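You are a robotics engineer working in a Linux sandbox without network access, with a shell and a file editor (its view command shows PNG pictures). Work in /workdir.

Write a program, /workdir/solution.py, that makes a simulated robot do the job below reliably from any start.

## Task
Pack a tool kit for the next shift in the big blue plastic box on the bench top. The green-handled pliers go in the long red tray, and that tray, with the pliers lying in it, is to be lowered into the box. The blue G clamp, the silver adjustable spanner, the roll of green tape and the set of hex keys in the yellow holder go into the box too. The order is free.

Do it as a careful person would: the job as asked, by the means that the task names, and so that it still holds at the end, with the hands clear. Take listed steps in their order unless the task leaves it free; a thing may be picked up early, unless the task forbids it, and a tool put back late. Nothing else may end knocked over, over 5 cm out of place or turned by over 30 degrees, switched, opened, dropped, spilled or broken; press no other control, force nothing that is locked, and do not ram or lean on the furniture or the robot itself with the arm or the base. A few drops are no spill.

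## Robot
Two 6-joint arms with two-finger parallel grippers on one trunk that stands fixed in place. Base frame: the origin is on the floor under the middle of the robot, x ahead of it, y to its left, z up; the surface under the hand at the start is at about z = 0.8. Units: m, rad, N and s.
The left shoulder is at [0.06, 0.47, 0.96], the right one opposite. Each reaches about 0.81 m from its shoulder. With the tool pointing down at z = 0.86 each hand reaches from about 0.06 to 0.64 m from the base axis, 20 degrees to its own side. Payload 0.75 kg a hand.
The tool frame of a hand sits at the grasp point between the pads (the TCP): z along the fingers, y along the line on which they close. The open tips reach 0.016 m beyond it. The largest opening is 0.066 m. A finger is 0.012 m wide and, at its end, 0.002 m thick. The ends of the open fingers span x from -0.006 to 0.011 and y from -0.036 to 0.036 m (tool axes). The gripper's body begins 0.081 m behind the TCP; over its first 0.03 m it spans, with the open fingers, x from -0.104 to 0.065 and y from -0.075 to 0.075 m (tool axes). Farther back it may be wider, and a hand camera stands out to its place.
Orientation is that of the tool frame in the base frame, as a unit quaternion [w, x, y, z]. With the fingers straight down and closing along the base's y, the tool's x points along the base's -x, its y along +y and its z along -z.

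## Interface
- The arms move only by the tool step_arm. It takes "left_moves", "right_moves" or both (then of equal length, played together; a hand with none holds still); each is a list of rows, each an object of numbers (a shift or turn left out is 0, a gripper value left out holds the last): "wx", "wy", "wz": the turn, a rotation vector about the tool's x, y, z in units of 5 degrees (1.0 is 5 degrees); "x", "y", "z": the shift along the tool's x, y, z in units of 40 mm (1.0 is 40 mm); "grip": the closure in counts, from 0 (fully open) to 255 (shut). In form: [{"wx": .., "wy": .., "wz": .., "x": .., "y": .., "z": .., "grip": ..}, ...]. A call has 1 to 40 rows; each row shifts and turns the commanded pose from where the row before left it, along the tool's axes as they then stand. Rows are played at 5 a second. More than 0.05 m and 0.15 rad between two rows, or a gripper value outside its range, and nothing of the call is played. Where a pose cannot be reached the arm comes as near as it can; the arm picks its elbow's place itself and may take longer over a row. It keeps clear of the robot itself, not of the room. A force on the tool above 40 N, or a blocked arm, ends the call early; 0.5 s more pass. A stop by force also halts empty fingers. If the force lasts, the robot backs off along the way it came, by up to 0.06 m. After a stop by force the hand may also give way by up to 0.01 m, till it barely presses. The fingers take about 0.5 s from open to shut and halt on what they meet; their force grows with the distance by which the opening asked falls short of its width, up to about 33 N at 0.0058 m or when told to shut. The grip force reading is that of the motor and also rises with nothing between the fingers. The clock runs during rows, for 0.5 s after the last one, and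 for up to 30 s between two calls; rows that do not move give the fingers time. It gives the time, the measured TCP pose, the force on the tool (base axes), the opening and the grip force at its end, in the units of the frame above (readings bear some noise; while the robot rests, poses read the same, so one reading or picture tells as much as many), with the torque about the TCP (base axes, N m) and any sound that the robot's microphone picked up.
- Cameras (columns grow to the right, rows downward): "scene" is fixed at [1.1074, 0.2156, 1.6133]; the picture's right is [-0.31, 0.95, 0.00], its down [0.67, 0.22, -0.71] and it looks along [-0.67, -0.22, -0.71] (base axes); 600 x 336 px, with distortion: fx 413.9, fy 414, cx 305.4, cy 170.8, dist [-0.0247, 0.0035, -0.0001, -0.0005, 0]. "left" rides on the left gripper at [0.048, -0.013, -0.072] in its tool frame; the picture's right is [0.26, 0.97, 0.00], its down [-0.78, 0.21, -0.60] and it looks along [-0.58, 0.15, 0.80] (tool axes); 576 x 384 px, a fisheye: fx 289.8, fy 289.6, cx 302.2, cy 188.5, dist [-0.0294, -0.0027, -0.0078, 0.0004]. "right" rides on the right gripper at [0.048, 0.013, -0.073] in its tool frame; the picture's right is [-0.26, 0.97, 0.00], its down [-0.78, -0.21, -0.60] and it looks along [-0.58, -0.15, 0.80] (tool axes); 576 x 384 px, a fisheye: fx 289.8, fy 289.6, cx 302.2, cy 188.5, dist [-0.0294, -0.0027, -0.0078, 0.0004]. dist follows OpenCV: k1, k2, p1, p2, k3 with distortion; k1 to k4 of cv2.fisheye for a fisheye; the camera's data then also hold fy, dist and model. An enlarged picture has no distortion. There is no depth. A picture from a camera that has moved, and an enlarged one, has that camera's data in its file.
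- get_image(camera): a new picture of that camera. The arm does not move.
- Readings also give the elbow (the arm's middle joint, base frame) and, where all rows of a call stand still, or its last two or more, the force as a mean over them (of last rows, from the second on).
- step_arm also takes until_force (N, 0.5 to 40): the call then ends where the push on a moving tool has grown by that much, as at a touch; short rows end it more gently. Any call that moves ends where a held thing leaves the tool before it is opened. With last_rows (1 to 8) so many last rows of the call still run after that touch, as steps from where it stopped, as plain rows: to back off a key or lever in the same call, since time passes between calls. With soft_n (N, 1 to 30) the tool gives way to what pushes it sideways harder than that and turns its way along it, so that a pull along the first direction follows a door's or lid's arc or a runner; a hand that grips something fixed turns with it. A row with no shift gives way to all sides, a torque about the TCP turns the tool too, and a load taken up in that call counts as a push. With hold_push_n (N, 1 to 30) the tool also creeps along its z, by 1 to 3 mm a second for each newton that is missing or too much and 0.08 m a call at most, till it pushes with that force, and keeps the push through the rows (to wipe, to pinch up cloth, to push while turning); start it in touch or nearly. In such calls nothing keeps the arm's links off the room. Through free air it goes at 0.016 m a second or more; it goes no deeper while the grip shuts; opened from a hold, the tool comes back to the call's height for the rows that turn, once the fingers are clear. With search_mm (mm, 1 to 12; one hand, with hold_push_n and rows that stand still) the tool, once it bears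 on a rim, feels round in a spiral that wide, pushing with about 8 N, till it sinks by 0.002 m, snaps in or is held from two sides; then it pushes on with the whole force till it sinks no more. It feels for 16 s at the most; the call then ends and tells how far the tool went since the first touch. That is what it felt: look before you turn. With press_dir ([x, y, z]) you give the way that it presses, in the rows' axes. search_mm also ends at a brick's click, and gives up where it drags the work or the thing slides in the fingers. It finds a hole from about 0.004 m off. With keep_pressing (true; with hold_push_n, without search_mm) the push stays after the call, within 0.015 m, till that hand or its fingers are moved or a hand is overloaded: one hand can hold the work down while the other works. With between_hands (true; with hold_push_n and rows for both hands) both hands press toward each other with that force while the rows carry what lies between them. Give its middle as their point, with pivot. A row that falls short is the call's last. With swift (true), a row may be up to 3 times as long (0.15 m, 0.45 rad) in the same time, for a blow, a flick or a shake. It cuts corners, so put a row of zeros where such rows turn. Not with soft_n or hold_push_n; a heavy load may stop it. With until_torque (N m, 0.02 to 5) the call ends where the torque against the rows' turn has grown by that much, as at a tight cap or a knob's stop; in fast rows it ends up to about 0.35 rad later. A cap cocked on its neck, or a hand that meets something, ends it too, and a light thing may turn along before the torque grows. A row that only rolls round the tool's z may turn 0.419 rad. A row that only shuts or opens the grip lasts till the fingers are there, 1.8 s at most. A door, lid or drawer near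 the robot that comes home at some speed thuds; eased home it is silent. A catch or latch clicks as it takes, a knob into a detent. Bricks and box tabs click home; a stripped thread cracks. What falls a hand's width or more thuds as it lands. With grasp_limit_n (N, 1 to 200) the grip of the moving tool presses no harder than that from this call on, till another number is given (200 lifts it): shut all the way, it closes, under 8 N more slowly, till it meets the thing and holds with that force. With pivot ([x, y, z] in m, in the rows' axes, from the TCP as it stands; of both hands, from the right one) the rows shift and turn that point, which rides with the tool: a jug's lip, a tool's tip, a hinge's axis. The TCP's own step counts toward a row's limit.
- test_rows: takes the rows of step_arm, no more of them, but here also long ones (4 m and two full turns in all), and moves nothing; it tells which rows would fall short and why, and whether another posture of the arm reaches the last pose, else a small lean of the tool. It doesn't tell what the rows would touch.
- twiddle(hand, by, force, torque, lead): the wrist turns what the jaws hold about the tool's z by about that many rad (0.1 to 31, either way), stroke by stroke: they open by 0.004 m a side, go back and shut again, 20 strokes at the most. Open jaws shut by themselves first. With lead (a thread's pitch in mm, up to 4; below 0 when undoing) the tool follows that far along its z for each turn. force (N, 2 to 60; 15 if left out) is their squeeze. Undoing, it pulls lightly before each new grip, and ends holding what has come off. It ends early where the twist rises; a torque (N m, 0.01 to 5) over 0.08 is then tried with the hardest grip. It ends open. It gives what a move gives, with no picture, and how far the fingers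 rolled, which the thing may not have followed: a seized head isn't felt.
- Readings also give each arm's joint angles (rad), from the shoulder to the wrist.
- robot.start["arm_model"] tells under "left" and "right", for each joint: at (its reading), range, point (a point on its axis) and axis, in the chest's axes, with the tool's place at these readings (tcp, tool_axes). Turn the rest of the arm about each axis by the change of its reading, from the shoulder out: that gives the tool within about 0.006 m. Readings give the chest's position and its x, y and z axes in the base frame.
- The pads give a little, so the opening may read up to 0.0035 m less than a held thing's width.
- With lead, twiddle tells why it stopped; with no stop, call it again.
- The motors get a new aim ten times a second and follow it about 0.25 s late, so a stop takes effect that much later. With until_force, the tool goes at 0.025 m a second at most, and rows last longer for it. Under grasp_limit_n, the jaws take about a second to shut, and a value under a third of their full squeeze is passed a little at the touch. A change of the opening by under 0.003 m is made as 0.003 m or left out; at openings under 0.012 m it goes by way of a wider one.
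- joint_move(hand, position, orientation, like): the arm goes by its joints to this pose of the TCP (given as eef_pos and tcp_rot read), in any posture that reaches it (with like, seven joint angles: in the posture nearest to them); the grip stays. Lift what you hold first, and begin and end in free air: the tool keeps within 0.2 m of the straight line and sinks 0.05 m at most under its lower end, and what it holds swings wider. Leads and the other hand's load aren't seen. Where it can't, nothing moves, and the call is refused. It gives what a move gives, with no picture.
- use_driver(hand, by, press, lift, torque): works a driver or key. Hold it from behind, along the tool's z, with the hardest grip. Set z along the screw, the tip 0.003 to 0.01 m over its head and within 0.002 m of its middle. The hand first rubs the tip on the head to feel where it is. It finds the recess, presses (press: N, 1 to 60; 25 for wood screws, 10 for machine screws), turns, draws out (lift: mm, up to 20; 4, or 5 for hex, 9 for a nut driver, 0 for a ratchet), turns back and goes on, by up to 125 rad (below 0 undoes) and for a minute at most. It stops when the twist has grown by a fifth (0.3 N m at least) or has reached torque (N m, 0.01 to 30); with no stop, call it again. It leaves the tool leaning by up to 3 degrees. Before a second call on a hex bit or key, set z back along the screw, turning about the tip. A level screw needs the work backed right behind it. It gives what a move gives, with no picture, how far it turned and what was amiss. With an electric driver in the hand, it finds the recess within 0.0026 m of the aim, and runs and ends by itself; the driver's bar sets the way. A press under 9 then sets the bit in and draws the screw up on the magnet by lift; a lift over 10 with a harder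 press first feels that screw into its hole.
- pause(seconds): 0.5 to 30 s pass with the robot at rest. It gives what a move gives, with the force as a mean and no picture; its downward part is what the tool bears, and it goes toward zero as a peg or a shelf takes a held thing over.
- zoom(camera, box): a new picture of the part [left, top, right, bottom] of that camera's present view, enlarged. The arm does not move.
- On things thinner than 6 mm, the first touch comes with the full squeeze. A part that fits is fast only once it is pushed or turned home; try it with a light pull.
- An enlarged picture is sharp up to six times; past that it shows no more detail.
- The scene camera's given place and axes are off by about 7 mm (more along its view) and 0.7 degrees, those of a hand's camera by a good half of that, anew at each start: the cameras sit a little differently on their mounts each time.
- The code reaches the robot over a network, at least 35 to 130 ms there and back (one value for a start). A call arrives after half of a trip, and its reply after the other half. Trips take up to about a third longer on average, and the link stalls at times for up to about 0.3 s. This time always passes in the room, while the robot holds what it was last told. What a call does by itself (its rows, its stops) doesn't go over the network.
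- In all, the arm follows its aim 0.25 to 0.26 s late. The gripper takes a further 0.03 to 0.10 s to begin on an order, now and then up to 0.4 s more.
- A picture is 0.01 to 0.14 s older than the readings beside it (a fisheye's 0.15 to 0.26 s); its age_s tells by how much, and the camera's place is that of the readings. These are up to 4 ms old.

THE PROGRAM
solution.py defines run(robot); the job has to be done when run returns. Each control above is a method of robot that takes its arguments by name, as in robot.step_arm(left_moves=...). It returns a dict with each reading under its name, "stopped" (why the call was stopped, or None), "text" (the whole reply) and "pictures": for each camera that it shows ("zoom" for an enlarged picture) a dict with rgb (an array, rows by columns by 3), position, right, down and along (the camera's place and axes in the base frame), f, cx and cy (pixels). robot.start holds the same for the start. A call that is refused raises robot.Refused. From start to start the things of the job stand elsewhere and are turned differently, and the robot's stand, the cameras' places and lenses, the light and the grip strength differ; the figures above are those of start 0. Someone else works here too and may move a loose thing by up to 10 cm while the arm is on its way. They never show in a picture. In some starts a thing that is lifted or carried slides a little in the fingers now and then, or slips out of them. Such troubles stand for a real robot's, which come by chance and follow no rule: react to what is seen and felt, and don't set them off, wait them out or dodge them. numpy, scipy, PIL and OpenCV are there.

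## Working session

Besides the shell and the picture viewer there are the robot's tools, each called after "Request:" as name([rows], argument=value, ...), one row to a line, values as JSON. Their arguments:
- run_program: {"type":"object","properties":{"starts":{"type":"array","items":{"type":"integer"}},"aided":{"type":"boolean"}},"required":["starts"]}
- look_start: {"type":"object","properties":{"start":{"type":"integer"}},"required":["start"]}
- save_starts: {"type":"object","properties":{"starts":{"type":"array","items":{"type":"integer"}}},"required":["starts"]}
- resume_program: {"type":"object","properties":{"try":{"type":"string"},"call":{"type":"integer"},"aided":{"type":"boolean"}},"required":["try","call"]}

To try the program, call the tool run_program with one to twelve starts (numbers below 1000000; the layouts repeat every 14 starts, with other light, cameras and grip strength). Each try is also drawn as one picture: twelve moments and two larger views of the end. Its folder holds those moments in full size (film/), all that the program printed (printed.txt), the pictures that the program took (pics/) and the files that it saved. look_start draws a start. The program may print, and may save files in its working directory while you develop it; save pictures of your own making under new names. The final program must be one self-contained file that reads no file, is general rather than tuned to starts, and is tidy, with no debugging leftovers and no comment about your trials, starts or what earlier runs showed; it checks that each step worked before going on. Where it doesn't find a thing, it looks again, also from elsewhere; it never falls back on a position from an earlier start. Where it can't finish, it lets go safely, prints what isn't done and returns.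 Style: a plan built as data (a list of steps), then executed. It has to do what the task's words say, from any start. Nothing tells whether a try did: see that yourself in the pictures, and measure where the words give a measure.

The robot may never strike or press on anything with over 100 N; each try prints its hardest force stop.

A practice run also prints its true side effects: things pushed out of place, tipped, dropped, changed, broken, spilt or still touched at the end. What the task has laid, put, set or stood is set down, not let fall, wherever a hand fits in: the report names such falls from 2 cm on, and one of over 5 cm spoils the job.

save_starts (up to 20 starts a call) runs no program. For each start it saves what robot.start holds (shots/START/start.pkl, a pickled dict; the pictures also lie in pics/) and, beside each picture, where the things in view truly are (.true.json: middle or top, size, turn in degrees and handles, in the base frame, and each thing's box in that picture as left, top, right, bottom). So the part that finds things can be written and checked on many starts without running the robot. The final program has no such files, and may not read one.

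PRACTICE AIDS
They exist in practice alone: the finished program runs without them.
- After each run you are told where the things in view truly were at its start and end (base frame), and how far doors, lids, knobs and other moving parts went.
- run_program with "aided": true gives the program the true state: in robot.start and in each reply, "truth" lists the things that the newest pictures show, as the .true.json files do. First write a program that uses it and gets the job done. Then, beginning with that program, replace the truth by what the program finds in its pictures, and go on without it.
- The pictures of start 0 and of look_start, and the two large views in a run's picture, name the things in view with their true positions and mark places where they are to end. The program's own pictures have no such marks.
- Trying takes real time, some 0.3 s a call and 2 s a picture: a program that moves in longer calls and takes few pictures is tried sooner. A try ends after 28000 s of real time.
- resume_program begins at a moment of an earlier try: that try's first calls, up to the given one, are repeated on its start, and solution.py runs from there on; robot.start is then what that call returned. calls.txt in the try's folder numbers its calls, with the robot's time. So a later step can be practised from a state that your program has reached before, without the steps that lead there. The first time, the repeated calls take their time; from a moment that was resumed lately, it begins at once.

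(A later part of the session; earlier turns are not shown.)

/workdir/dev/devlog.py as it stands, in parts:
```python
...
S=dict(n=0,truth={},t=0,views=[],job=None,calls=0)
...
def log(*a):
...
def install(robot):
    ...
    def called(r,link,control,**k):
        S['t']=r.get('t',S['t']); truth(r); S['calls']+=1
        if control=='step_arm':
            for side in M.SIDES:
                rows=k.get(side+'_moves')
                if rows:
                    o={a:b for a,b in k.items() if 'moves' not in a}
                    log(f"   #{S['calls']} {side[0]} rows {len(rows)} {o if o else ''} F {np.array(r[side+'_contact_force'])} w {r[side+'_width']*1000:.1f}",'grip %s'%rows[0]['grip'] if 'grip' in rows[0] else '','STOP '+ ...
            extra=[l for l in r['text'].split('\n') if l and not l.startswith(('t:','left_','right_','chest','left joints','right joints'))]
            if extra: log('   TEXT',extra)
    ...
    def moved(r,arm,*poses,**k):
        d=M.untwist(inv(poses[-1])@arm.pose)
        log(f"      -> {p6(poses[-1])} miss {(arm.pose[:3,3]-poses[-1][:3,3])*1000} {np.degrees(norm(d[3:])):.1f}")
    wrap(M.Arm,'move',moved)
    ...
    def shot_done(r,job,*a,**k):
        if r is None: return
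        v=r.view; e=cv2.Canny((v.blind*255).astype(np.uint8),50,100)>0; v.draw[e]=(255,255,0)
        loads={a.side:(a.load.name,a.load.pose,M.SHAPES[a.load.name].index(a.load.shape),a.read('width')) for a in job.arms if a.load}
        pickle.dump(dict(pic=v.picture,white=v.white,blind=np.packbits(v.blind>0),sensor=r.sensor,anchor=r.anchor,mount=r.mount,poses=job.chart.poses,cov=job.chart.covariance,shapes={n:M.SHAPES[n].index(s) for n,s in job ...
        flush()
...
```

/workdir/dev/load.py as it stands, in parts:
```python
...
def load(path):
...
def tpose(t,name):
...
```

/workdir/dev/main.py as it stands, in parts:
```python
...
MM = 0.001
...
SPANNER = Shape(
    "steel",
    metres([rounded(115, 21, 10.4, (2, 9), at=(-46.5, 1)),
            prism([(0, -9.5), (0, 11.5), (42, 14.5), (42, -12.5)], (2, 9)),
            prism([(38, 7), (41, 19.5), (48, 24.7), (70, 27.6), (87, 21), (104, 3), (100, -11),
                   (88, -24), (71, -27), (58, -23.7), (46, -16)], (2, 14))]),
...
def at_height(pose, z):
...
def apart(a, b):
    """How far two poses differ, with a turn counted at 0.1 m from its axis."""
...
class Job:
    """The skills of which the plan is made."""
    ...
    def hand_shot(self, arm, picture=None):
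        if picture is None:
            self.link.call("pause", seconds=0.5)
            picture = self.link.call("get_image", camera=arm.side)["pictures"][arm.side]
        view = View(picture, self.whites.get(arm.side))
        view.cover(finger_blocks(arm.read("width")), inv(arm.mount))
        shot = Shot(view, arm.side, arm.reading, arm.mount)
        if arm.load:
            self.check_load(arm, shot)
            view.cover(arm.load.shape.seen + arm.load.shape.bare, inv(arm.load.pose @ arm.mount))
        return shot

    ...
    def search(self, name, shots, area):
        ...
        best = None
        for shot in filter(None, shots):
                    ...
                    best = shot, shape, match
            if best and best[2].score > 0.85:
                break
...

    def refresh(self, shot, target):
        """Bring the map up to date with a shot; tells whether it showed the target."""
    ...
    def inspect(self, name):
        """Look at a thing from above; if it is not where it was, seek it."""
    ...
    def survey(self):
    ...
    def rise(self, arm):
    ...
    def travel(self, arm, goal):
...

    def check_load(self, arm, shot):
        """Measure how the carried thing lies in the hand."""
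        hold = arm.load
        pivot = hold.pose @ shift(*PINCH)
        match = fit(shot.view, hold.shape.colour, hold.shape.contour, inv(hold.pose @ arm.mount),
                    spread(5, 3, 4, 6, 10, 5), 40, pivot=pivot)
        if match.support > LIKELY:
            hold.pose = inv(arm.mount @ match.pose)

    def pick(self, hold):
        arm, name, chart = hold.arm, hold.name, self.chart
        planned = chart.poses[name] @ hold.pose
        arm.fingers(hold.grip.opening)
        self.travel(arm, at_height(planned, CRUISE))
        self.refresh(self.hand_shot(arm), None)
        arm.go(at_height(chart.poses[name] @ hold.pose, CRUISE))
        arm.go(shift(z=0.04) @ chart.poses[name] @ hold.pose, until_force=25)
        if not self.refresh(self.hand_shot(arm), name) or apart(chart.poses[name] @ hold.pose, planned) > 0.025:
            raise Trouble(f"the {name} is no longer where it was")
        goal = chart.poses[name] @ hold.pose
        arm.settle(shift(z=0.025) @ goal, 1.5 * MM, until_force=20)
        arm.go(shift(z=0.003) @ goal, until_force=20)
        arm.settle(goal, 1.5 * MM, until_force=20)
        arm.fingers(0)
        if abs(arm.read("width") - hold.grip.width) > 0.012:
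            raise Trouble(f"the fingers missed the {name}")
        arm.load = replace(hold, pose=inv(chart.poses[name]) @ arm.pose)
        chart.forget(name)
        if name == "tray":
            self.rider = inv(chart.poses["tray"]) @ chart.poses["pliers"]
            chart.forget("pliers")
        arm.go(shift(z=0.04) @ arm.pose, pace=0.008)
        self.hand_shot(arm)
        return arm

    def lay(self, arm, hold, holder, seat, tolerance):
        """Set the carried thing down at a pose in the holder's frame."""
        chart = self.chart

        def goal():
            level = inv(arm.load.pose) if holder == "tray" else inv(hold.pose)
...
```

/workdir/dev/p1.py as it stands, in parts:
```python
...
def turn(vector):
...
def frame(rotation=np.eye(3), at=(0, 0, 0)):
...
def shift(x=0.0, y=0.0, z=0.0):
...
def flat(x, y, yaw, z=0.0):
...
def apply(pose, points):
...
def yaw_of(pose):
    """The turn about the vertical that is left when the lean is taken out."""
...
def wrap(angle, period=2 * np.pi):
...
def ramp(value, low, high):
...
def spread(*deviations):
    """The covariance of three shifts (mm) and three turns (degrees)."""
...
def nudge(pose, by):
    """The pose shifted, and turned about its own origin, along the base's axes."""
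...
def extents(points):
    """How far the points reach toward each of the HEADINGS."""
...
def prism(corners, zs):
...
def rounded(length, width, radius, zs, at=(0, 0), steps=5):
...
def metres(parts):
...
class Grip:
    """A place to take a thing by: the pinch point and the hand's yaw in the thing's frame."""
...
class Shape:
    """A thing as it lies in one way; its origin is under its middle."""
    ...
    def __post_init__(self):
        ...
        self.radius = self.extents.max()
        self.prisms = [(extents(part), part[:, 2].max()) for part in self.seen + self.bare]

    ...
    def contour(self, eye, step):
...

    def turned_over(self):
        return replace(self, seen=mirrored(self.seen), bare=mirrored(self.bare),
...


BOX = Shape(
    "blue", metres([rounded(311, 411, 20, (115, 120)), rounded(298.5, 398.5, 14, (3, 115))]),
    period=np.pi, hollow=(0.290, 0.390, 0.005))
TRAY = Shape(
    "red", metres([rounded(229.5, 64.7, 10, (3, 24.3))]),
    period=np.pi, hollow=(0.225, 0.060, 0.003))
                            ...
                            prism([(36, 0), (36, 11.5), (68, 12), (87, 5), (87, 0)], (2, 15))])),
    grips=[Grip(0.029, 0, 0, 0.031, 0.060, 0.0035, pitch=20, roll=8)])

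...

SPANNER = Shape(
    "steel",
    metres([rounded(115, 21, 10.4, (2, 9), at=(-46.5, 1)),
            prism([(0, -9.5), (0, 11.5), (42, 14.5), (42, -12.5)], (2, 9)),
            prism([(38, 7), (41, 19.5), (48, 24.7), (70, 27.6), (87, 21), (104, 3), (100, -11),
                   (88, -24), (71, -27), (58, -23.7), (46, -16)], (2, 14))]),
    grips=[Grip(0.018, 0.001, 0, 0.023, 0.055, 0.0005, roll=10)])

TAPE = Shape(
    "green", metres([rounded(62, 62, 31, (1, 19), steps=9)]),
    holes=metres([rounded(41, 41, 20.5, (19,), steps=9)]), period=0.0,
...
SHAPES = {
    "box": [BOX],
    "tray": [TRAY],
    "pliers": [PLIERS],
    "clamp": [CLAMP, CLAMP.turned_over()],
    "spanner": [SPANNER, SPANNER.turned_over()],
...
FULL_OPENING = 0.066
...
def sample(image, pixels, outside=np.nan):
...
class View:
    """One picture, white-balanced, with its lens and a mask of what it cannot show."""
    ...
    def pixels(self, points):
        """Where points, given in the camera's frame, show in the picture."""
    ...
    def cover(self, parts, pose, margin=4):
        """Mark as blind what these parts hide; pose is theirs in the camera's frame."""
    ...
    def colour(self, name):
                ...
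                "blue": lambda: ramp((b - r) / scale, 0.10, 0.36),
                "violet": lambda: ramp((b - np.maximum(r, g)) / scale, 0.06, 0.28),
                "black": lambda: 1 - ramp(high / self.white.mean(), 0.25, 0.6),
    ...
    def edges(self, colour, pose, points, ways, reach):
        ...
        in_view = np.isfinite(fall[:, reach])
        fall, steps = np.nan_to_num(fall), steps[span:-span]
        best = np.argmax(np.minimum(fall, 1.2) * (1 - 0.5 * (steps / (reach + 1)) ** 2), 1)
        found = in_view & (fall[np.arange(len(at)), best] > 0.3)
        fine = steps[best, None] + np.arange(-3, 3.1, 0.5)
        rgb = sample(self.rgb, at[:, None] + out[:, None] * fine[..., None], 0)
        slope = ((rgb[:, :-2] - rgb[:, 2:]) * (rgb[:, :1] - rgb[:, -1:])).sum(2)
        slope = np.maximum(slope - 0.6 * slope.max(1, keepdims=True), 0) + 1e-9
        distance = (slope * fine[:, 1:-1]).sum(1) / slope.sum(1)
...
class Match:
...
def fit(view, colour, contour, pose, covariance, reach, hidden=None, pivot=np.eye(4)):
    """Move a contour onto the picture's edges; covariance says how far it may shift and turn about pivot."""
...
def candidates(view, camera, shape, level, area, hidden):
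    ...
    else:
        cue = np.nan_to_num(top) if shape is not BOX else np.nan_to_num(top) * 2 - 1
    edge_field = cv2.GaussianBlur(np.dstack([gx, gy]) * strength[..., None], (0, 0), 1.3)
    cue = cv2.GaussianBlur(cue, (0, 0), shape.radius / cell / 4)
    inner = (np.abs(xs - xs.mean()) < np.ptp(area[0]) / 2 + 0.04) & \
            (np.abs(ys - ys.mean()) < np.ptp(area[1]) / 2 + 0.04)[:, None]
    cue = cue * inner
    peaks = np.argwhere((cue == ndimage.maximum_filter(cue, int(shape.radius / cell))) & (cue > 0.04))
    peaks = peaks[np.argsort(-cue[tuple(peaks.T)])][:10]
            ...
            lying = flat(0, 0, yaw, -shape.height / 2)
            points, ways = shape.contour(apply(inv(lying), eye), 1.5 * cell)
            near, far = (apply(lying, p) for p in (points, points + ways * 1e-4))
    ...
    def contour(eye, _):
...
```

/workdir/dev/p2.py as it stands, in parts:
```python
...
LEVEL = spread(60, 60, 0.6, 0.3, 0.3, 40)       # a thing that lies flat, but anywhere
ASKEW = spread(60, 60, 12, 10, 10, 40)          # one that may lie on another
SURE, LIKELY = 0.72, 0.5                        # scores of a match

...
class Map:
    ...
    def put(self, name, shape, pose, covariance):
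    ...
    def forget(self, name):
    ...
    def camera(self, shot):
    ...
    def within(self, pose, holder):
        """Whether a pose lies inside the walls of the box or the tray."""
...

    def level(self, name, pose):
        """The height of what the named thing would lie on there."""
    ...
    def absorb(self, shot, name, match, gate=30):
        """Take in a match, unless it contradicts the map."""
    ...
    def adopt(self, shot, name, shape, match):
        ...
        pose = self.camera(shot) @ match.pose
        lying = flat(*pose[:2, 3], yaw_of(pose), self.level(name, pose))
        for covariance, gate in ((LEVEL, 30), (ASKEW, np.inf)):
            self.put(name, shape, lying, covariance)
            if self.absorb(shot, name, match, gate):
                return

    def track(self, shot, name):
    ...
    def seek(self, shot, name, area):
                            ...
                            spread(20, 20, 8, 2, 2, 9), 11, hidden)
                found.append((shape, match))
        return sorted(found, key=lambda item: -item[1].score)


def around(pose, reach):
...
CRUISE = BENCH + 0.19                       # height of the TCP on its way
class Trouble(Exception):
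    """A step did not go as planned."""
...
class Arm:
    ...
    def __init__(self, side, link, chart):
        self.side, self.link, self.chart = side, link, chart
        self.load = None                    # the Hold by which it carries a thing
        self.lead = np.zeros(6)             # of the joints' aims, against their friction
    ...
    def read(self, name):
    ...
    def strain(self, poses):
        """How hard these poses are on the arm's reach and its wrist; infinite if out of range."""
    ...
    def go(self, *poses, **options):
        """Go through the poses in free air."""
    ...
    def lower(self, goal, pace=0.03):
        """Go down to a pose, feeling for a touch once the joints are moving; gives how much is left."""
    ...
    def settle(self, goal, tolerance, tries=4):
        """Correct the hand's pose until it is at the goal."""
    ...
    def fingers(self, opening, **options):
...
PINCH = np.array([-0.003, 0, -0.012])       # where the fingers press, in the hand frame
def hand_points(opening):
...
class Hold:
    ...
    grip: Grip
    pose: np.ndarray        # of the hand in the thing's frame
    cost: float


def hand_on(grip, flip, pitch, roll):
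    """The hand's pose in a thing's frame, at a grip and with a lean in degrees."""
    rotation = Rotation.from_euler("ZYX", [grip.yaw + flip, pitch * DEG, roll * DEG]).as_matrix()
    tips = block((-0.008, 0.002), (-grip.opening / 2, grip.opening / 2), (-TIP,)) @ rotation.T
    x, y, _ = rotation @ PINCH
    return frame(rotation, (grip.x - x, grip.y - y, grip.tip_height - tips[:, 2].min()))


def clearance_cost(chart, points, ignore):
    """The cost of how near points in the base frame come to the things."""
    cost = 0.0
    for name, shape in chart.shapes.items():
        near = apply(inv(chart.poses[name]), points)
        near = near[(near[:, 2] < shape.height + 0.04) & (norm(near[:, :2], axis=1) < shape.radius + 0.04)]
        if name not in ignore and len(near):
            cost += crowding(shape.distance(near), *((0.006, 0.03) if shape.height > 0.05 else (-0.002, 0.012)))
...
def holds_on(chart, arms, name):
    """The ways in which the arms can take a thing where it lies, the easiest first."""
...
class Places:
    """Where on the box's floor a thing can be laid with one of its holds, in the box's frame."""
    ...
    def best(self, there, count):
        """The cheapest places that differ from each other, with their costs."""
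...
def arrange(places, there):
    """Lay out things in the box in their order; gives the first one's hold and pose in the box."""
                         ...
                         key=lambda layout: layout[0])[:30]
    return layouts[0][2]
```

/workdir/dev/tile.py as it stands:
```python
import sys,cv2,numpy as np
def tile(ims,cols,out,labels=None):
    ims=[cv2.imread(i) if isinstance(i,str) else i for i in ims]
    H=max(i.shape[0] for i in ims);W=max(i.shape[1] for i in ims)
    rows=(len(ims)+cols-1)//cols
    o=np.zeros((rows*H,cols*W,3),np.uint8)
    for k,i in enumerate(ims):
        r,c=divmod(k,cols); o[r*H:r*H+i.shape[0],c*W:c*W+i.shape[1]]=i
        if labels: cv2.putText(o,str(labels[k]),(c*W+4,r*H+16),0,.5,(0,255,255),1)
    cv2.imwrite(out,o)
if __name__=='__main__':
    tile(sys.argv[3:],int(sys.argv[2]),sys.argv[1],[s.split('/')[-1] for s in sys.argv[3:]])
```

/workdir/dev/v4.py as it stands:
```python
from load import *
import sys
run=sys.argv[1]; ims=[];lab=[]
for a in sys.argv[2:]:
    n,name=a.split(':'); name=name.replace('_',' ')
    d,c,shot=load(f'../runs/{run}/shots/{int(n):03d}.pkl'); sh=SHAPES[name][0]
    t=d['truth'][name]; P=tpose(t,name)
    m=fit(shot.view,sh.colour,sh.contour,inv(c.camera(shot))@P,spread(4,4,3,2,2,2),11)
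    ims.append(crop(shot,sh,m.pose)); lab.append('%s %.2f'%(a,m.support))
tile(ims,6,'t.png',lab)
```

View /workdir/dev/t.png

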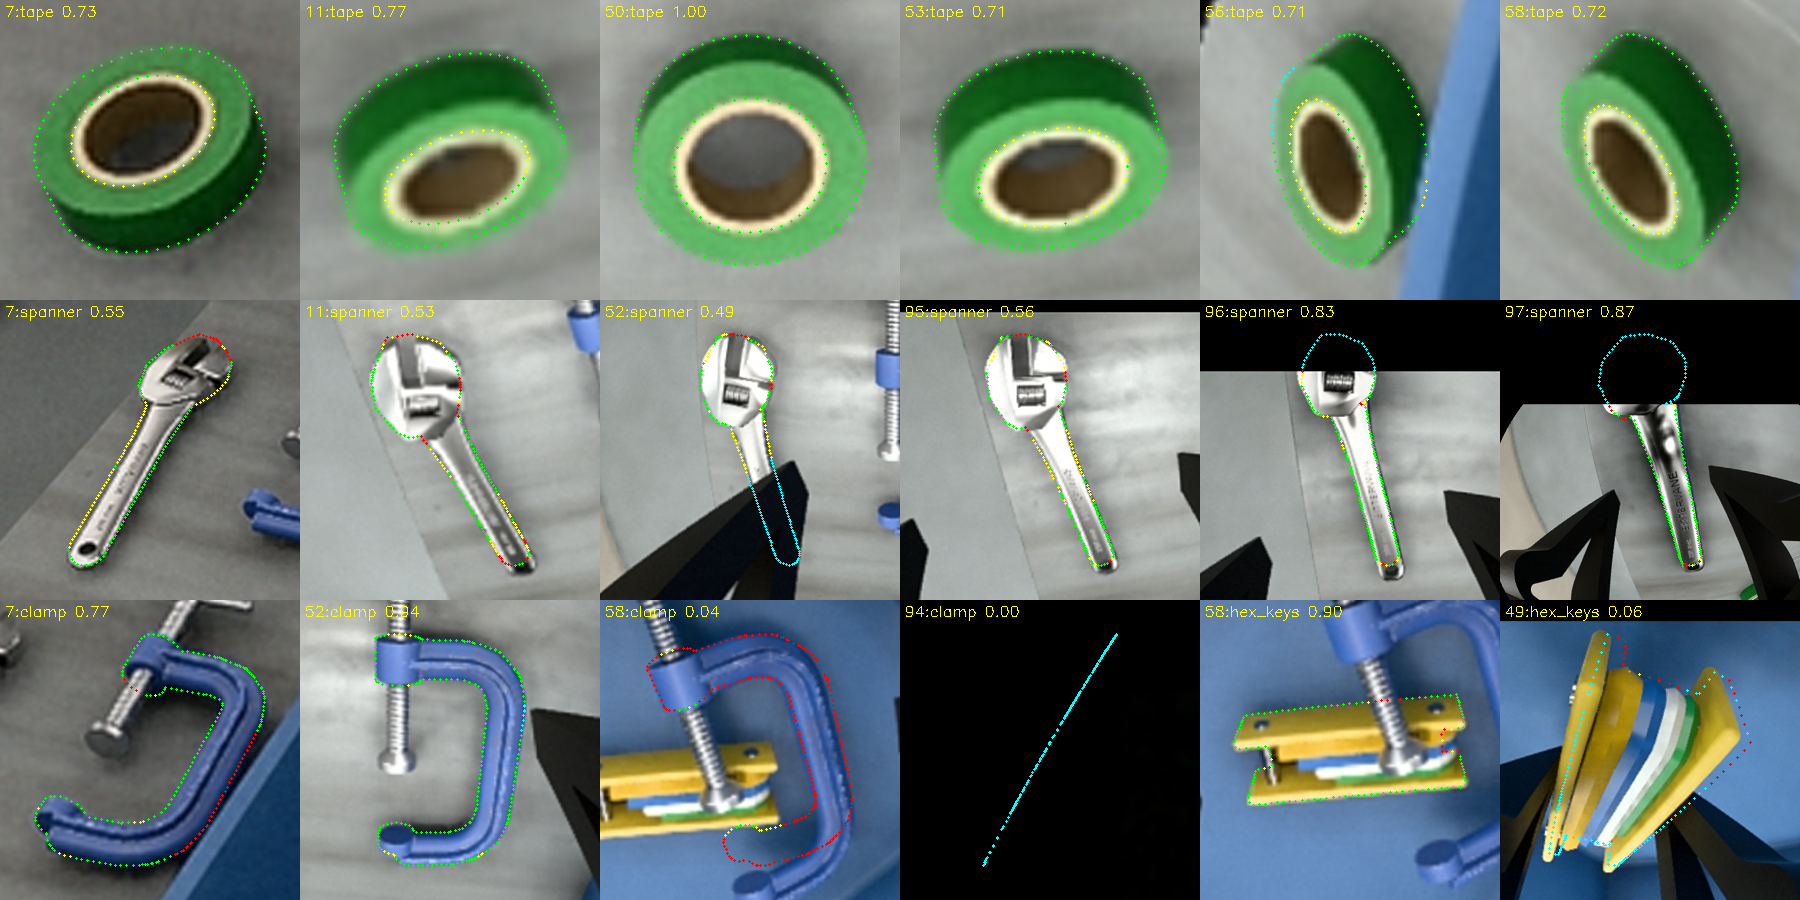

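```bash
cd /workdir/dev; cat > v5.py <<'E'
from load import *
ims=[]
def rect(view,cam,P,z):
    xs=np.arange(-115,115,.25)*MM; ys=np.arange(35,-35,-.25)*MM
    g=np.stack([*np.meshgrid(xs,ys),np.full((len(ys),len(xs)),z)],-1)
    im=sample(view.picture['rgb'],view.pixels(apply(inv(cam)@P,g)),0)[...,::-1].copy()
    for x in range(-110,111,10):
        for y in range(-30,31,10): cv2.circle(im,((x+115)*4,(35-y)*4),1 if x%50 or y else 3,(0,0,255),-1)
    pts,_=SPANNER.contour(np.array([0,0,10.]),.003)
    for p in pts: cv2.circle(im,(int((p[0]/MM+115)*4),int((35-p[1]/MM)*4)),1,(0,255,0),-1)
    return im
for n in (95,96,11,52,7):
    d,c,shot=load(f'../runs/006_start0/shots/{n:03d}.pkl'); ims.append(rect(shot.view,c.camera(shot),tpose(d['truth']['spanner'],''),.010))
L=pickle.load(open('/workdir/runs/003_start0/log.pkl','rb')); v=View(L['log'][7]['pic'])
ims.append(rect(v,nudge(v.stated,c.poses['scene']),tpose(d['truth']['spanner'],''),.010))
tile(ims,2,'t.png')
for n in (58,52,7,76,94,60,61,62):
    d,c,shot=load(f'../runs/006_start0/shots/{n:03d}.pkl'); v=shot.view; r,g,b=cv2.split(v.rgb)
    m=(b-r>.25*b)&(b>50)&(v.blind==0); h=((g-r)/(b-r+1e-6))[m]
    print(n,shot.sensor,v.white,np.histogram(h,np.arange(0,.7,.05))[0])
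E
python v5.py
```

```text
58 right [159.96 163.89 157.88] [    0     0     0     1   415  2373  2879 34878 28078 19333   575    30    13]
52 right [159.96 163.89 157.88] [   2    0    0   13 1554 3148  736  189 1831 8770 1625    0    0]
7 scene [133.2  130.09 122.13] [    0     0     0     0   111  1171   399  1724 25099 15506  5726    27     0]
76 left [150.42 159.28 155.18] [   0    0    0    0    0    0   74 1230 1609  270    0    0    0]
94 left [150.42 159.28 155.18] [  0   0   0   0   0   0   0   0   1 138 836 143  60]
60 scene [133.2  130.09 122.13] [    0     0     0     0     9   448   951   761 13351  3811  2917   104     6]
61 scene [133.2  130.09 122.13] [    0     0     0     0     9   400   756  1155 20189 14305  6132    60    10]
62 left [150.42 159.28 155.18] [   0    0    0    0    0    6   81  651 2044  599 4292   28    2]
```

View /workdir/dev/t.png

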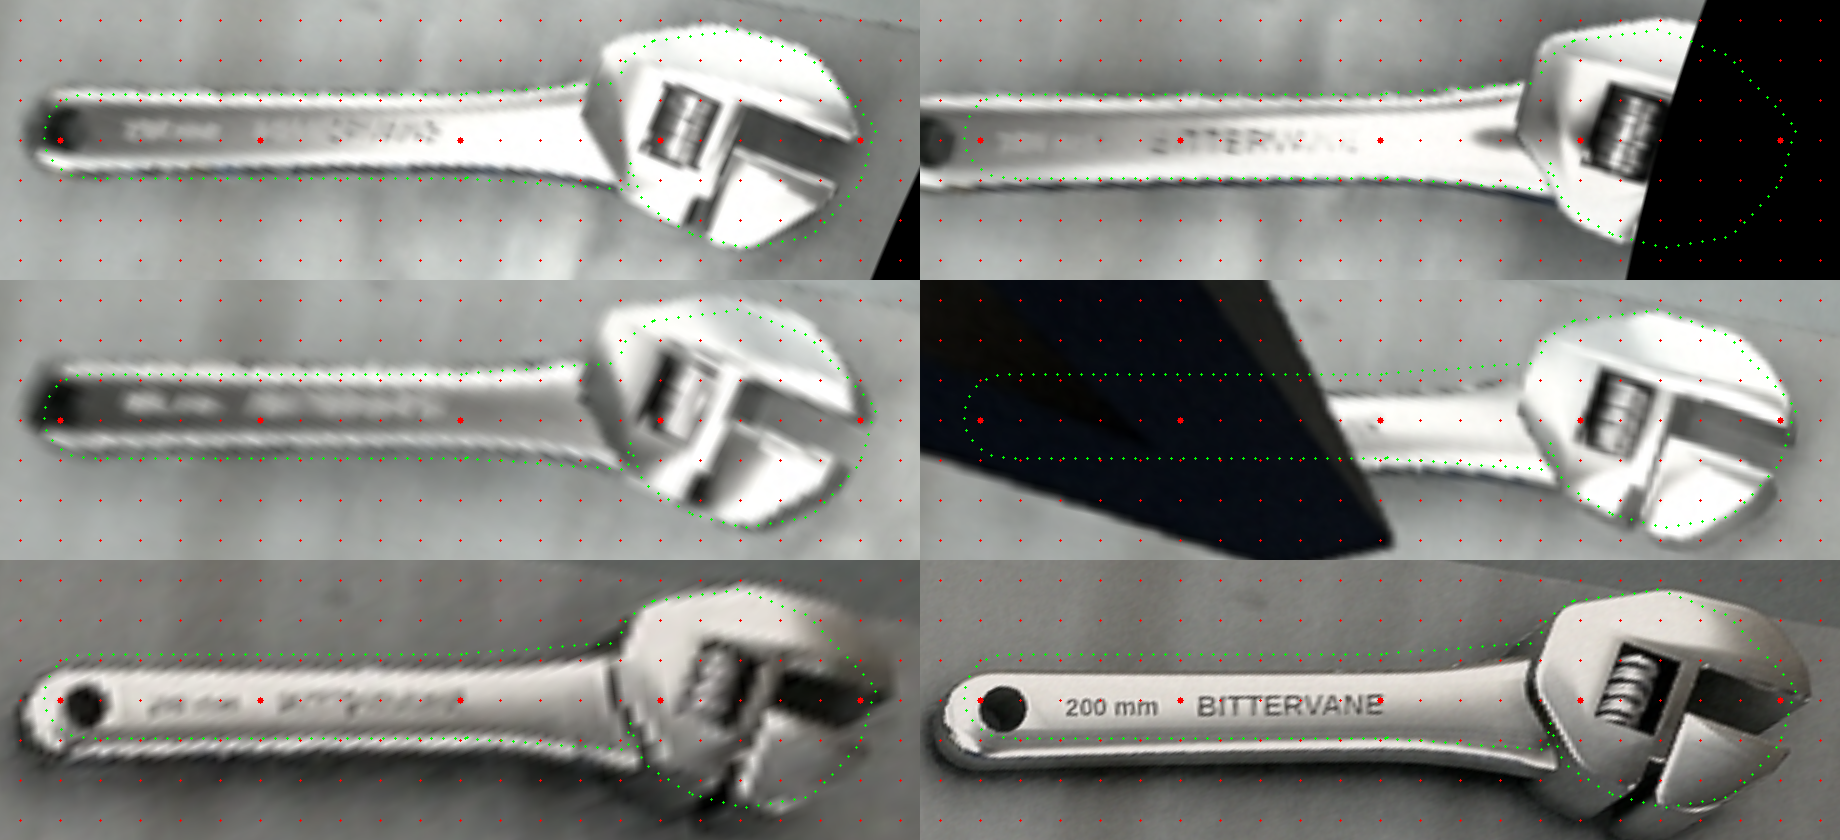

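```bash
cd /workdir/dev; python - <<'E'
s=open('p1.py').read()
a=s.index('SPANNER = Shape('); b=s.index('TAPE = Shape(')
s=s[:a]+'''SPANNER = Shape(
    "steel",
    metres([rounded(125, 19, 9.4, (2.5, 7), at=(-41, 1)),
            prism([(8, -8.5), (8, 10.5), (38, 14), (44, -13)], (3.5, 9)),
            prism([(35, 6), (39.5, 21), (45.5, 25.5), (70.5, 28), (74, 0), (64, -24), (50.5, -18), (43, -13)], (4, 12)),
            prism([(70, 28), (83.5, 24.5), (95.5, 15), (103, 0), (72, 9)], (5, 11)),
            prism([(71.5, -3), (97, -13), (85.5, -24), (75.5, -27.5), (63.5, -24)], (5, 11))]),
    grips=[Grip(0.018, 0.001, 0, 0.021, 0.055, 0.001, roll=8)])

'''+s[b:]
s=s.replace('''grips=[Grip(0.029, 0, 0, 0.031, 0.060, 0.0035, pitch=20, roll=8)])''','''grips=[Grip(0.029, 0, 0, 0.031, 0.060, 0.0035, pitch=25, roll=0),
           Grip(0.031, 0, 0, 0.030, 0.040, 0.0055, 1.0, pitch=25, roll=0)])''')
s=s.replace('''"violet": lambda: ramp((b - np.maximum(r, g)) / scale, 0.06, 0.28),''','''"violet": lambda: ramp((b - r) / scale, 0.10, 0.36) * 2 * ramp((b - g) / (abs(b - r) + 1), 0.52, 0.76),''')
s=s.replace('''        fall, steps = np.nan_to_num(fall), steps[span:-span]
''','''        fall, steps = np.nan_to_num(fall), steps[span:-span]
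        if colour == "steel":
            fall = np.maximum(fall, -0.6 * fall)
''')
s=s.replace('''        slope = ((rgb[:, :-2] - rgb[:, 2:]) * (rgb[:, :1] - rgb[:, -1:])).sum(2)
''','''        contrast = rgb[:, 1:2] - rgb[:, -2:-1]
        if colour == "steel":
            contrast = rgb[:, 4:5] - rgb[:, -5:-4]
        elif colour != "black":
            contrast -= contrast.mean(2, keepdims=True)
        slope = ((rgb[:, :-2] - rgb[:, 2:]) * contrast).sum(2)
''')
s=s.replace('''        cue = np.nan_to_num(top) if shape is not BOX else np.nan_to_num(top) * 2 - 1
    edge_field = cv2.GaussianBlur(np.dstack([gx, gy]) * strength[..., None], (0, 0), 1.3)
    cue = cv2.GaussianBlur(cue, (0, 0), shape.radius / cell / 4)
''','''        cue = np.nan_to_num(top)
    edge_field = cv2.GaussianBlur(np.dstack([gx, gy]) * strength[..., None], (0, 0), 1.3)
    cue = cv2.GaussianBlur(cue, (0, 0), shape.radius / cell / 4)
    cue -= 0.7 * cv2.blur(cue, (2 * int(1.3 * shape.radius / cell) + 1,) * 2)
''').replace("(cue > 0.04))","(cue > 0.03))")
s=s.replace("points, ways = shape.contour(apply(inv(lying), eye), 1.5 * cell)","points, ways = shape.rough_contour(apply(inv(lying), eye), 1.5 * cell)")
s=s.replace('''    def turned_over(self):''','''    def rough_contour(self, eye, step):
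        """The contour for an eye near this one, kept for reuse."""
        height = 2.0 ** np.round(np.log2(eye[2]))
        key = (*(np.round(3 * eye[:2] / eye[2]) / 3 * height), height)
        if key not in self.contours:
            self.contours[key] = tuple(self.contour(np.array(key), step))
        return self.contours[key]

    def turned_over(self):''').replace('''        self.prisms = [''','''        self.contours = {}
        self.prisms = [''')
s=s.replace("height = 2.0 ** np.round(np.log2(eye[2]))","height = 2.0 ** (np.round(2 * np.log2(eye[2])) / 2)")
open('p1.py','w').write(s)

s=open('p2.py').read()
s=s.replace('''                found.append((shape, match))
        return''','''                found.append((shape, match))
                if match.score > CERTAIN:
                    return found[-1:]
        return''').replace("SURE, LIKELY = 0.72, 0.5                        # scores of a match","CERTAIN, SURE, LIKELY = 0.88, 0.7, 0.5          # scores of a match")
s=s.replace('''        lying = flat(*pose[:2, 3], yaw_of(pose), self.level(name, pose))
        for covariance, gate in ((LEVEL, 30), (ASKEW, np.inf)):
            self.put(name, shape, lying, covariance)
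            if self.absorb(shot, name, match, gate):
                return
''','''        yaw, before, contents = yaw_of(pose), self.poses[name], self.contents(name)
        if shape.period:
            yaw = yaw_of(before) + wrap(yaw - yaw_of(before), shape.period)
        lying = flat(*pose[:2, 3], yaw, self.level(name, pose))
        for covariance, gate in ((LEVEL, 30), (ASKEW, np.inf)):
            self.put(name, shape, lying, covariance)
            if self.absorb(shot, name, match, gate):
                break
        for other in contents:
            self.put(other, self.shapes[other], self.poses[name] @ inv(before) @ self.poses[other], JUST_LAID)
''')
s=s.replace('''    def level(self, name, pose):''','''    def contents(self, holder):
        """The things that lie in a thing."""
        if holder not in self.shapes or not self.shapes[holder].hollow:
            return []
        return [name for name in self.shapes if name not in (holder, "box") and self.within(self.poses[name], holder)]

    def level(self, name, pose):''')
s=s.replace('''CERTAIN, SURE''','''JUST_LAID = spread(6, 6, 1.5, 1.5, 1.5, 4)
CERTAIN, SURE''',1)
s=s.replace('''    pose: np.ndarray        # of the hand in the thing's frame
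    cost: float
''','''    pose: np.ndarray        # of the hand in the thing's frame
    cost: float


@dataclass(eq=False)
class Load:
    """A thing that is being carried."""
    hold: Hold              # as it was taken
    pose: np.ndarray        # of the hand in the thing's frame, as last seen
    origin: np.ndarray      # of the thing where it was taken
    contents: dict          # the poses, in its frame, of what lies in it

    def levelled(self):
        """The hold as it will be once the thing lies flat again: with its slide, without its droop."""
        pinch = apply(self.hold.pose, PINCH)
        slide = self.hold.pose @ inv(self.pose)
        level = frame(turn([0, 0, yaw_of(slide)]), apply(slide, pinch)) @ shift(*-pinch)
        return replace(self.hold, pose=inv(level) @ self.hold.pose)
''').replace("# the Hold by which it carries a thing","# the Load that it carries")
s=s.replace('''    return layouts[0][2]''','''        if not layouts:
            raise Trouble("no place in the box can be reached")
    return layouts[0][2]''')
open('p2.py','w').write(s)

s=open('p3.py').read()
s=s.replace('''            view.cover(arm.load.shape.seen + arm.load.shape.bare, inv(arm.load.pose @ arm.mount))''','''            shape = arm.load.hold.shape
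            view.cover(shape.seen + shape.bare, inv(arm.load.pose @ arm.mount))''')
s=s.replace("if best and best[2].score > 0.85:","if best and best[2].score > CERTAIN:")
a=s.index('    def check_load(')
s=s[:a]+'''    def check_load(self, arm, shot):
        """Measure how the carried thing lies in the hand."""
        load, shape = arm.load, arm.load.hold.shape
        match = fit(shot.view, shape.colour, shape.contour, inv(load.pose @ arm.mount),
                    spread(4, 3, 3, 6, 10, 5), 40, pivot=load.pose @ shift(*PINCH))
        if match.support > LIKELY:
            load.pose = inv(arm.mount @ match.pose)

    def pick(self, hold):
        arm, name, chart = hold.arm, hold.name, self.chart

        def goal():
            return chart.poses[name] @ hold.pose

        planned = goal()
        arm.fingers(hold.grip.opening)
        self.travel(arm, at_height(planned, CRUISE))
        self.refresh(self.hand_shot(arm), None)
        arm.settle(at_height(goal(), CRUISE), 4 * MM, 1)
        if arm.lower(shift(z=0.04) @ goal()) > 0.015:
            raise Trouble(f"something is in the way of the {name}")
        if not self.refresh(self.hand_shot(arm), name) or apart(goal(), planned) > 0.025:
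            raise Trouble(f"the {name} is no longer where it was")
        arm.settle(shift(z=0.028) @ goal(), 1.5 * MM)
        if arm.lower(shift(z=0.003) @ goal()) > 0.008:
            raise Trouble(f"the fingers came down on the {name}")
        arm.settle(goal(), 1.5 * MM)
        arm.fingers(0)
        if abs(arm.read("width") - hold.grip.width) > 0.012:
            raise Trouble(f"the fingers missed the {name}")
        lying = chart.poses[name]
        taken = replace(hold, pose=inv(lying) @ arm.pose)
        arm.load = Load(taken, taken.pose, lying, {other: inv(lying) @ chart.poses[other] for other in chart.contents(name)})
        for other in (name, *arm.load.contents):
            chart.forget(other)
        arm.go(shift(z=0.04) @ arm.pose, pace=0.008)
        self.hand_shot(arm)
        return arm

    def release(self, arm, gap):
        """Let go of the load where it is, and draw the hand out."""
        load, chart = arm.load, self.chart
        lying = arm.pose @ inv(load.levelled().pose)
        lying = flat(*lying[:2, 3], yaw_of(lying), chart.level(load.hold.name, lying))
        arm.fingers(arm.read("width") + gap)
        arm.load = None
        chart.put(load.hold.name, load.hold.shape, lying, JUST_LAID)
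        for other, pose in load.contents.items():
            chart.put(other, SHAPES[other][0], lying @ pose, JUST_LAID)
        arm.go(shift(z=0.04) @ arm.pose, pace=0.008)
        self.rise(arm)
        arm.fingers(FULL_OPENING)

    def lay(self, arm, holder, seat):
        """Set the carried thing down at a pose in the holder's frame."""
        chart, snug = self.chart, holder == "tray"

        def goal():
            return chart.poses[holder] @ seat @ arm.load.levelled().pose

        self.travel(arm, at_height(goal(), CRUISE))
        self.refresh(self.hand_shot(arm), holder)
        arm.settle(at_height(goal(), CRUISE), 4 * MM, 2)
        for height in (0.055, 0.035) if snug else (0.035,):
            if arm.lower(shift(z=height) @ goal()) > 0.015:
                raise Trouble(f"something is in the way into the {holder}")
            self.refresh(self.hand_shot(arm), holder if snug else None)
            arm.settle(shift(z=height) @ goal(), 1.2 * MM if snug else 4 * MM)
        if arm.lower(shift(z=0.001) @ goal()) > 0.012:
            raise Trouble(f"something is in the way in the {holder}")
        self.hand_shot(arm)
        self.release(arm, 0.005 if snug else 0.012)

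    def lay_in_tray(self, name):
        self.inspect("tray")
        self.inspect(name)
        options = []
        for hold, yaw in itertools.product(holds_on(self.chart, self.arms, name), (0, np.pi)):
            seat = flat(0, 0, yaw, TRAY.hollow[2]) @ shift(x=-0.012)
            goal = self.chart.poses["tray"] @ seat @ hold.pose
            cost = hold.cost + hold.arm.strain(shift(z=0.06) @ goal)
            cost += clearance_cost(self.chart, apply(goal, hand_points(hold.grip.width + 0.012)), [name, "tray"])
            options.append((cost + (hold.pose[0, 0] > 0), hold, seat))
        cost, hold, seat = min(options, key=lambda option: option[0])
        self.lay(self.pick(hold), "tray", seat)
        self.inspect(name)

    def pack(self, name, later):
        chart = self.chart
        self.inspect(name)
        holds = [holds_on(chart, self.arms, other)[:150] for other in [name] + later if other in chart.shapes]
        if not holds[0]:
            raise Trouble(f"the {name} cannot be reached")
        there = [extents(apply(inv(chart.poses["box"]) @ chart.poses[other], chart.shapes[other].corners))
                 for other in chart.contents("box") if other != name]
        hold, seat = arrange([Places(chart, ways) for ways in holds if ways], there)
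        self.lay(self.pick(hold), "box", seat)
        self.inspect(name)

    def recover(self):
        for arm in self.arms:
            if arm.load:
                goal = arm.load.origin @ arm.load.levelled().pose
                self.travel(arm, at_height(goal, CRUISE))
                arm.lower(goal)
                self.release(arm, 0.006)
            else:
                arm.fingers(arm.read("width") + 0.006)
                self.rise(arm)
                arm.fingers(FULL_OPENING)


def run(robot):
    job = Job(robot)
    job.survey()
    order = ["tray", "hex keys", "tape", "clamp", "spanner"]
    for k, name in enumerate(["pliers"] + order):
        try:
            job.lay_in_tray(name) if k == 0 else job.pack(name, order[k:])
        except Trouble as trouble:
            print(name, trouble)
            job.recover()
    for arm in job.arms:
        job.travel(arm, arm.home)
'''
open('p3.py','w').write(s)
s=open('devlog.py').read()
s=s.replace("loads={a.side:(a.load.name,a.load.pose,M.SHAPES[a.load.name].index(a.load.shape),a.read('width'))","loads={a.side:(a.load.hold.name,a.load.pose,M.SHAPES[a.load.hold.name].index(a.load.hold.shape),a.read('width'))")
s=s.replace('''                    log(f"   #{S['calls']} {side[0]} rows {len(rows)} {o if o else ''} F {np.array(r[side+'_contact_force'])} w {r[side+'_width']*1000:.1f}",'grip %s'%rows[0]['grip'] if 'grip' in rows[0] else '','STOP '+r['stopped'] if r['stopped'] else '')''','''                    S['line']=f"   #{S['calls']} {side[0]}{len(rows)}{'g' if o else ''} F {np.array(r[side+'_contact_force']).round().astype(int)} w {r[side+'_width']*1000:.1f}"+(' STOP '+r['stopped'].replace('the force on the tool changed by as much as was asked; the commanded pose now lies on the row','').replace("'s line, as far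 along as the tool got",'guard') if r['stopped'] else '')
                    if 'grip' in rows[0]: log(S['line'],'grip %.0f'%rows[0]['grip'])''')
s=s.replace('''log(f"      -> {p6''','''log(S['line'],f"-> {p6''')
open('devlog.py','w').write(s)
E
cat > mk.sh <<'E'
cd /workdir/dev; cat p1.py p2.py p3.py > main.py; python -c "import devlog"
cat > ../solution.py <<'X'
import sys; sys.path.insert(0,'/workdir/dev')
from devlog import run
X
E
sh mk.sh; python v4.py 006_start0 7:tape 11:tape 50:tape 53:tape 56:tape 58:tape 7:spanner 11:spanner 52:spanner 95:spanner 96:spanner 97:spanner 7:clamp 52:clamp 58:clamp 60:clamp 58:hex_keys 8:hex_keys
```

```text
(no output)
```

View /workdir/dev/t.png

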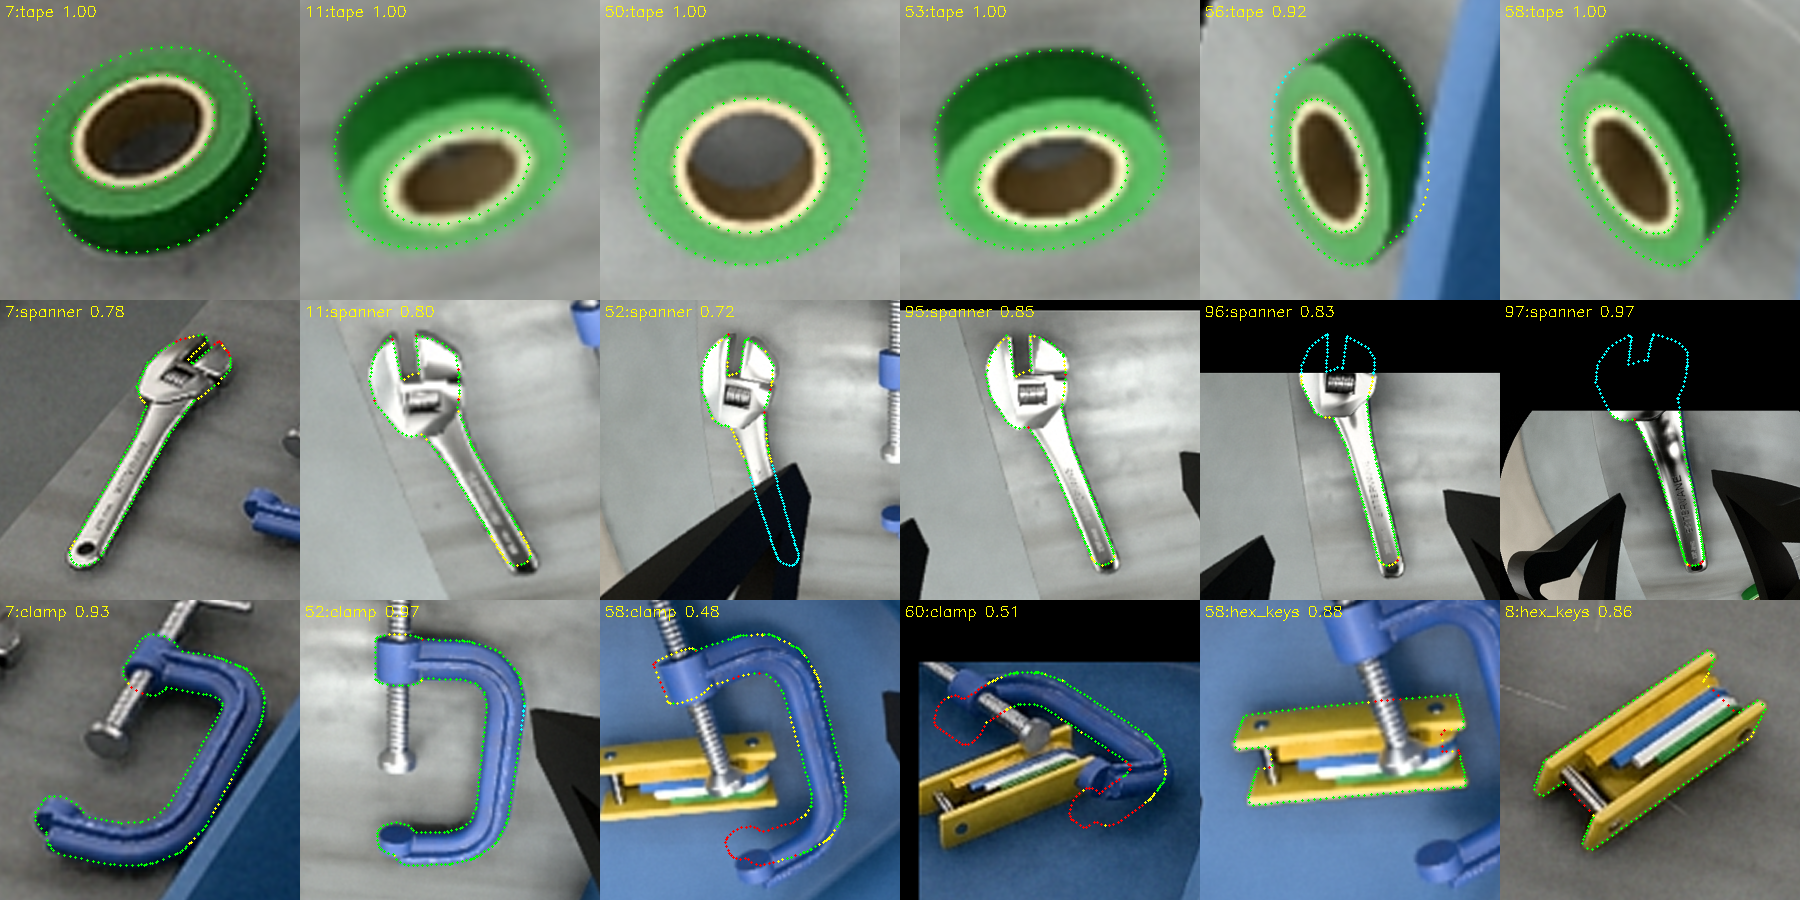

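Request:
run_program(starts=[0], aided=true)

```text
start 0: the program ran to its end; ended at 390 s after 217 calls; force stops 2, the hardest at 40 N; side effects: g clamp is still touched; picture: runs/008_start0/film.png
truly, at the start (base frame, m): pliers middle [0.38, 0.388, 0.808], turned 123.0 degrees; pin tray middle [0.538, 0.212, 0.812], turned -174.0 degrees; parts tote middle [0.44, -0.05, 0.86], turned -90.0 degrees; g clamp middle [0.415, -0.331, 0.813], turned 5.0 degrees; adjustable spanner middle [0.464, -0.45, 0.808], turned -170.0 degrees; insulating tape middle [0.66, -0.322, 0.809], turned 139.0 degrees; hex key set middle [0.601, 0.332, 0.814], turned -39.0 degrees
truly, at the end (base frame, m): pliers middle [0.325, -0.065, 0.816], turned 90.0 degrees; pin tray middle [0.318, -0.051, 0.816], turned 90.0 degrees; parts tote middle [0.44, -0.05, 0.86], turned -90.0 degrees; g clamp middle [0.489, -0.08, 0.931], turned 69.0 degrees; adjustable spanner middle [0.464, -0.45, 0.808], turned -170.0 degrees; insulating tape middle [0.666, -0.324, 0.809], turned 140.0 degrees; hex key set middle [0.604, 0.333, 0.814], turned -40.0 degrees; oil bottle cap middle [0.77, 0.09, 1.003], turned -90.0 degrees; oil bottle middle [0.77, 0.09, 0.904], turned -90.0 degrees; rubber mallet middle [0.8, -0.02, 0.829], turned -2.0 degrees; pre-inked stamp middle [0.75, 0.25, 0.834], turned -90.0 degrees
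truly, parts that move: emergency stop slides from 0 (shut) to 8 (open) mm: -0 at the start, -0 to -0 on the way, -0 at the end
hex keys something is in the way into the box
tape something is in the way into the box
clamp the right arm was stopped: stopped in row 3 (right hand): the force on the tool passed its limit at 40 N (the readings are from after the stop); the commanded pose is now the measured one
Traceback (most recent call last):
  File "/workdir/dev/main.py", line 1300, in run
    job.lay_in_tray(name) if k == 0 else job.pack(name, order[k:])
                                         ~~~~~~~~^^^^^^^^^^^^^^^^^
  File "/workdir/dev/main.py", line 1278, in pack
    self.lay(self.pick(hold), "box", seat)
    ~~~~~~~~^^^^^^^^^^^^^^^^^^^^^^^^^^^^^^
  File "/workdir/dev/devlog.py", line 19, in g
    r=f(*a,**k)
  File "/workdir/dev/main.py", line 1244, in lay
    arm.settle(at_height(goal(), CRUISE), 4 * MM, 2)
    ~~~~~~~~~~^^^^^^^^^^^^^^^^^^^^^^^^^^^^^^^^^^^^^^
  File "/workdir/dev/main.py", line 873, in settle
    self.go(goal)
    ~~~~~~~^^^^^^
  File "/workdir/dev/main.py", line 859, in go
    raise Trouble(f"the {self.side} arm was stopped: {stopped}")
main.Trouble: the right arm was stopped: stopped in row 3 (right hand): the force on the tool passed its limit at 40 N (the readings are from after the stop); the commanded pose is now the measured one

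During handling of the above exception, another exception occurred:

Traceback (most recent call last):
  File "/workdir/dev/devlog.py", line 98, in run
    try: M.run(robot)
         ~~~~~^^^^^^^
  File "/workdir/dev/main.py", line 1303, in run
    job.recover()
    ~~~~~~~~~~~^^
  File "/workdir/dev/main.py", line 1285, in recover
    self.travel(arm, at_height(goal, CRUISE))
    ~~~~~~~~~~~^^^^^^^^^^^^^^^^^^^^^^^^^^^^^^
  File "/workdir/dev/main.py", line 1180, in travel
    arm.go(goal, pace=0.02 if arm.load else 0.03)
    ~~~~~~^^^^^^^^^^^^^^^^^^^^^^^^^^^^^^^^^^^^^^^
  File "/workdir/dev/main.py", line 859, in go
    raise Trouble(f"the {self.side} arm was stopped: {stopped}")
main.Trouble: the right arm was stopped: stopped in row 3 (right hand): the force on the tool passed its limit at 40 N (the readings are from after the stop); the commanded pose is now the measured one
```

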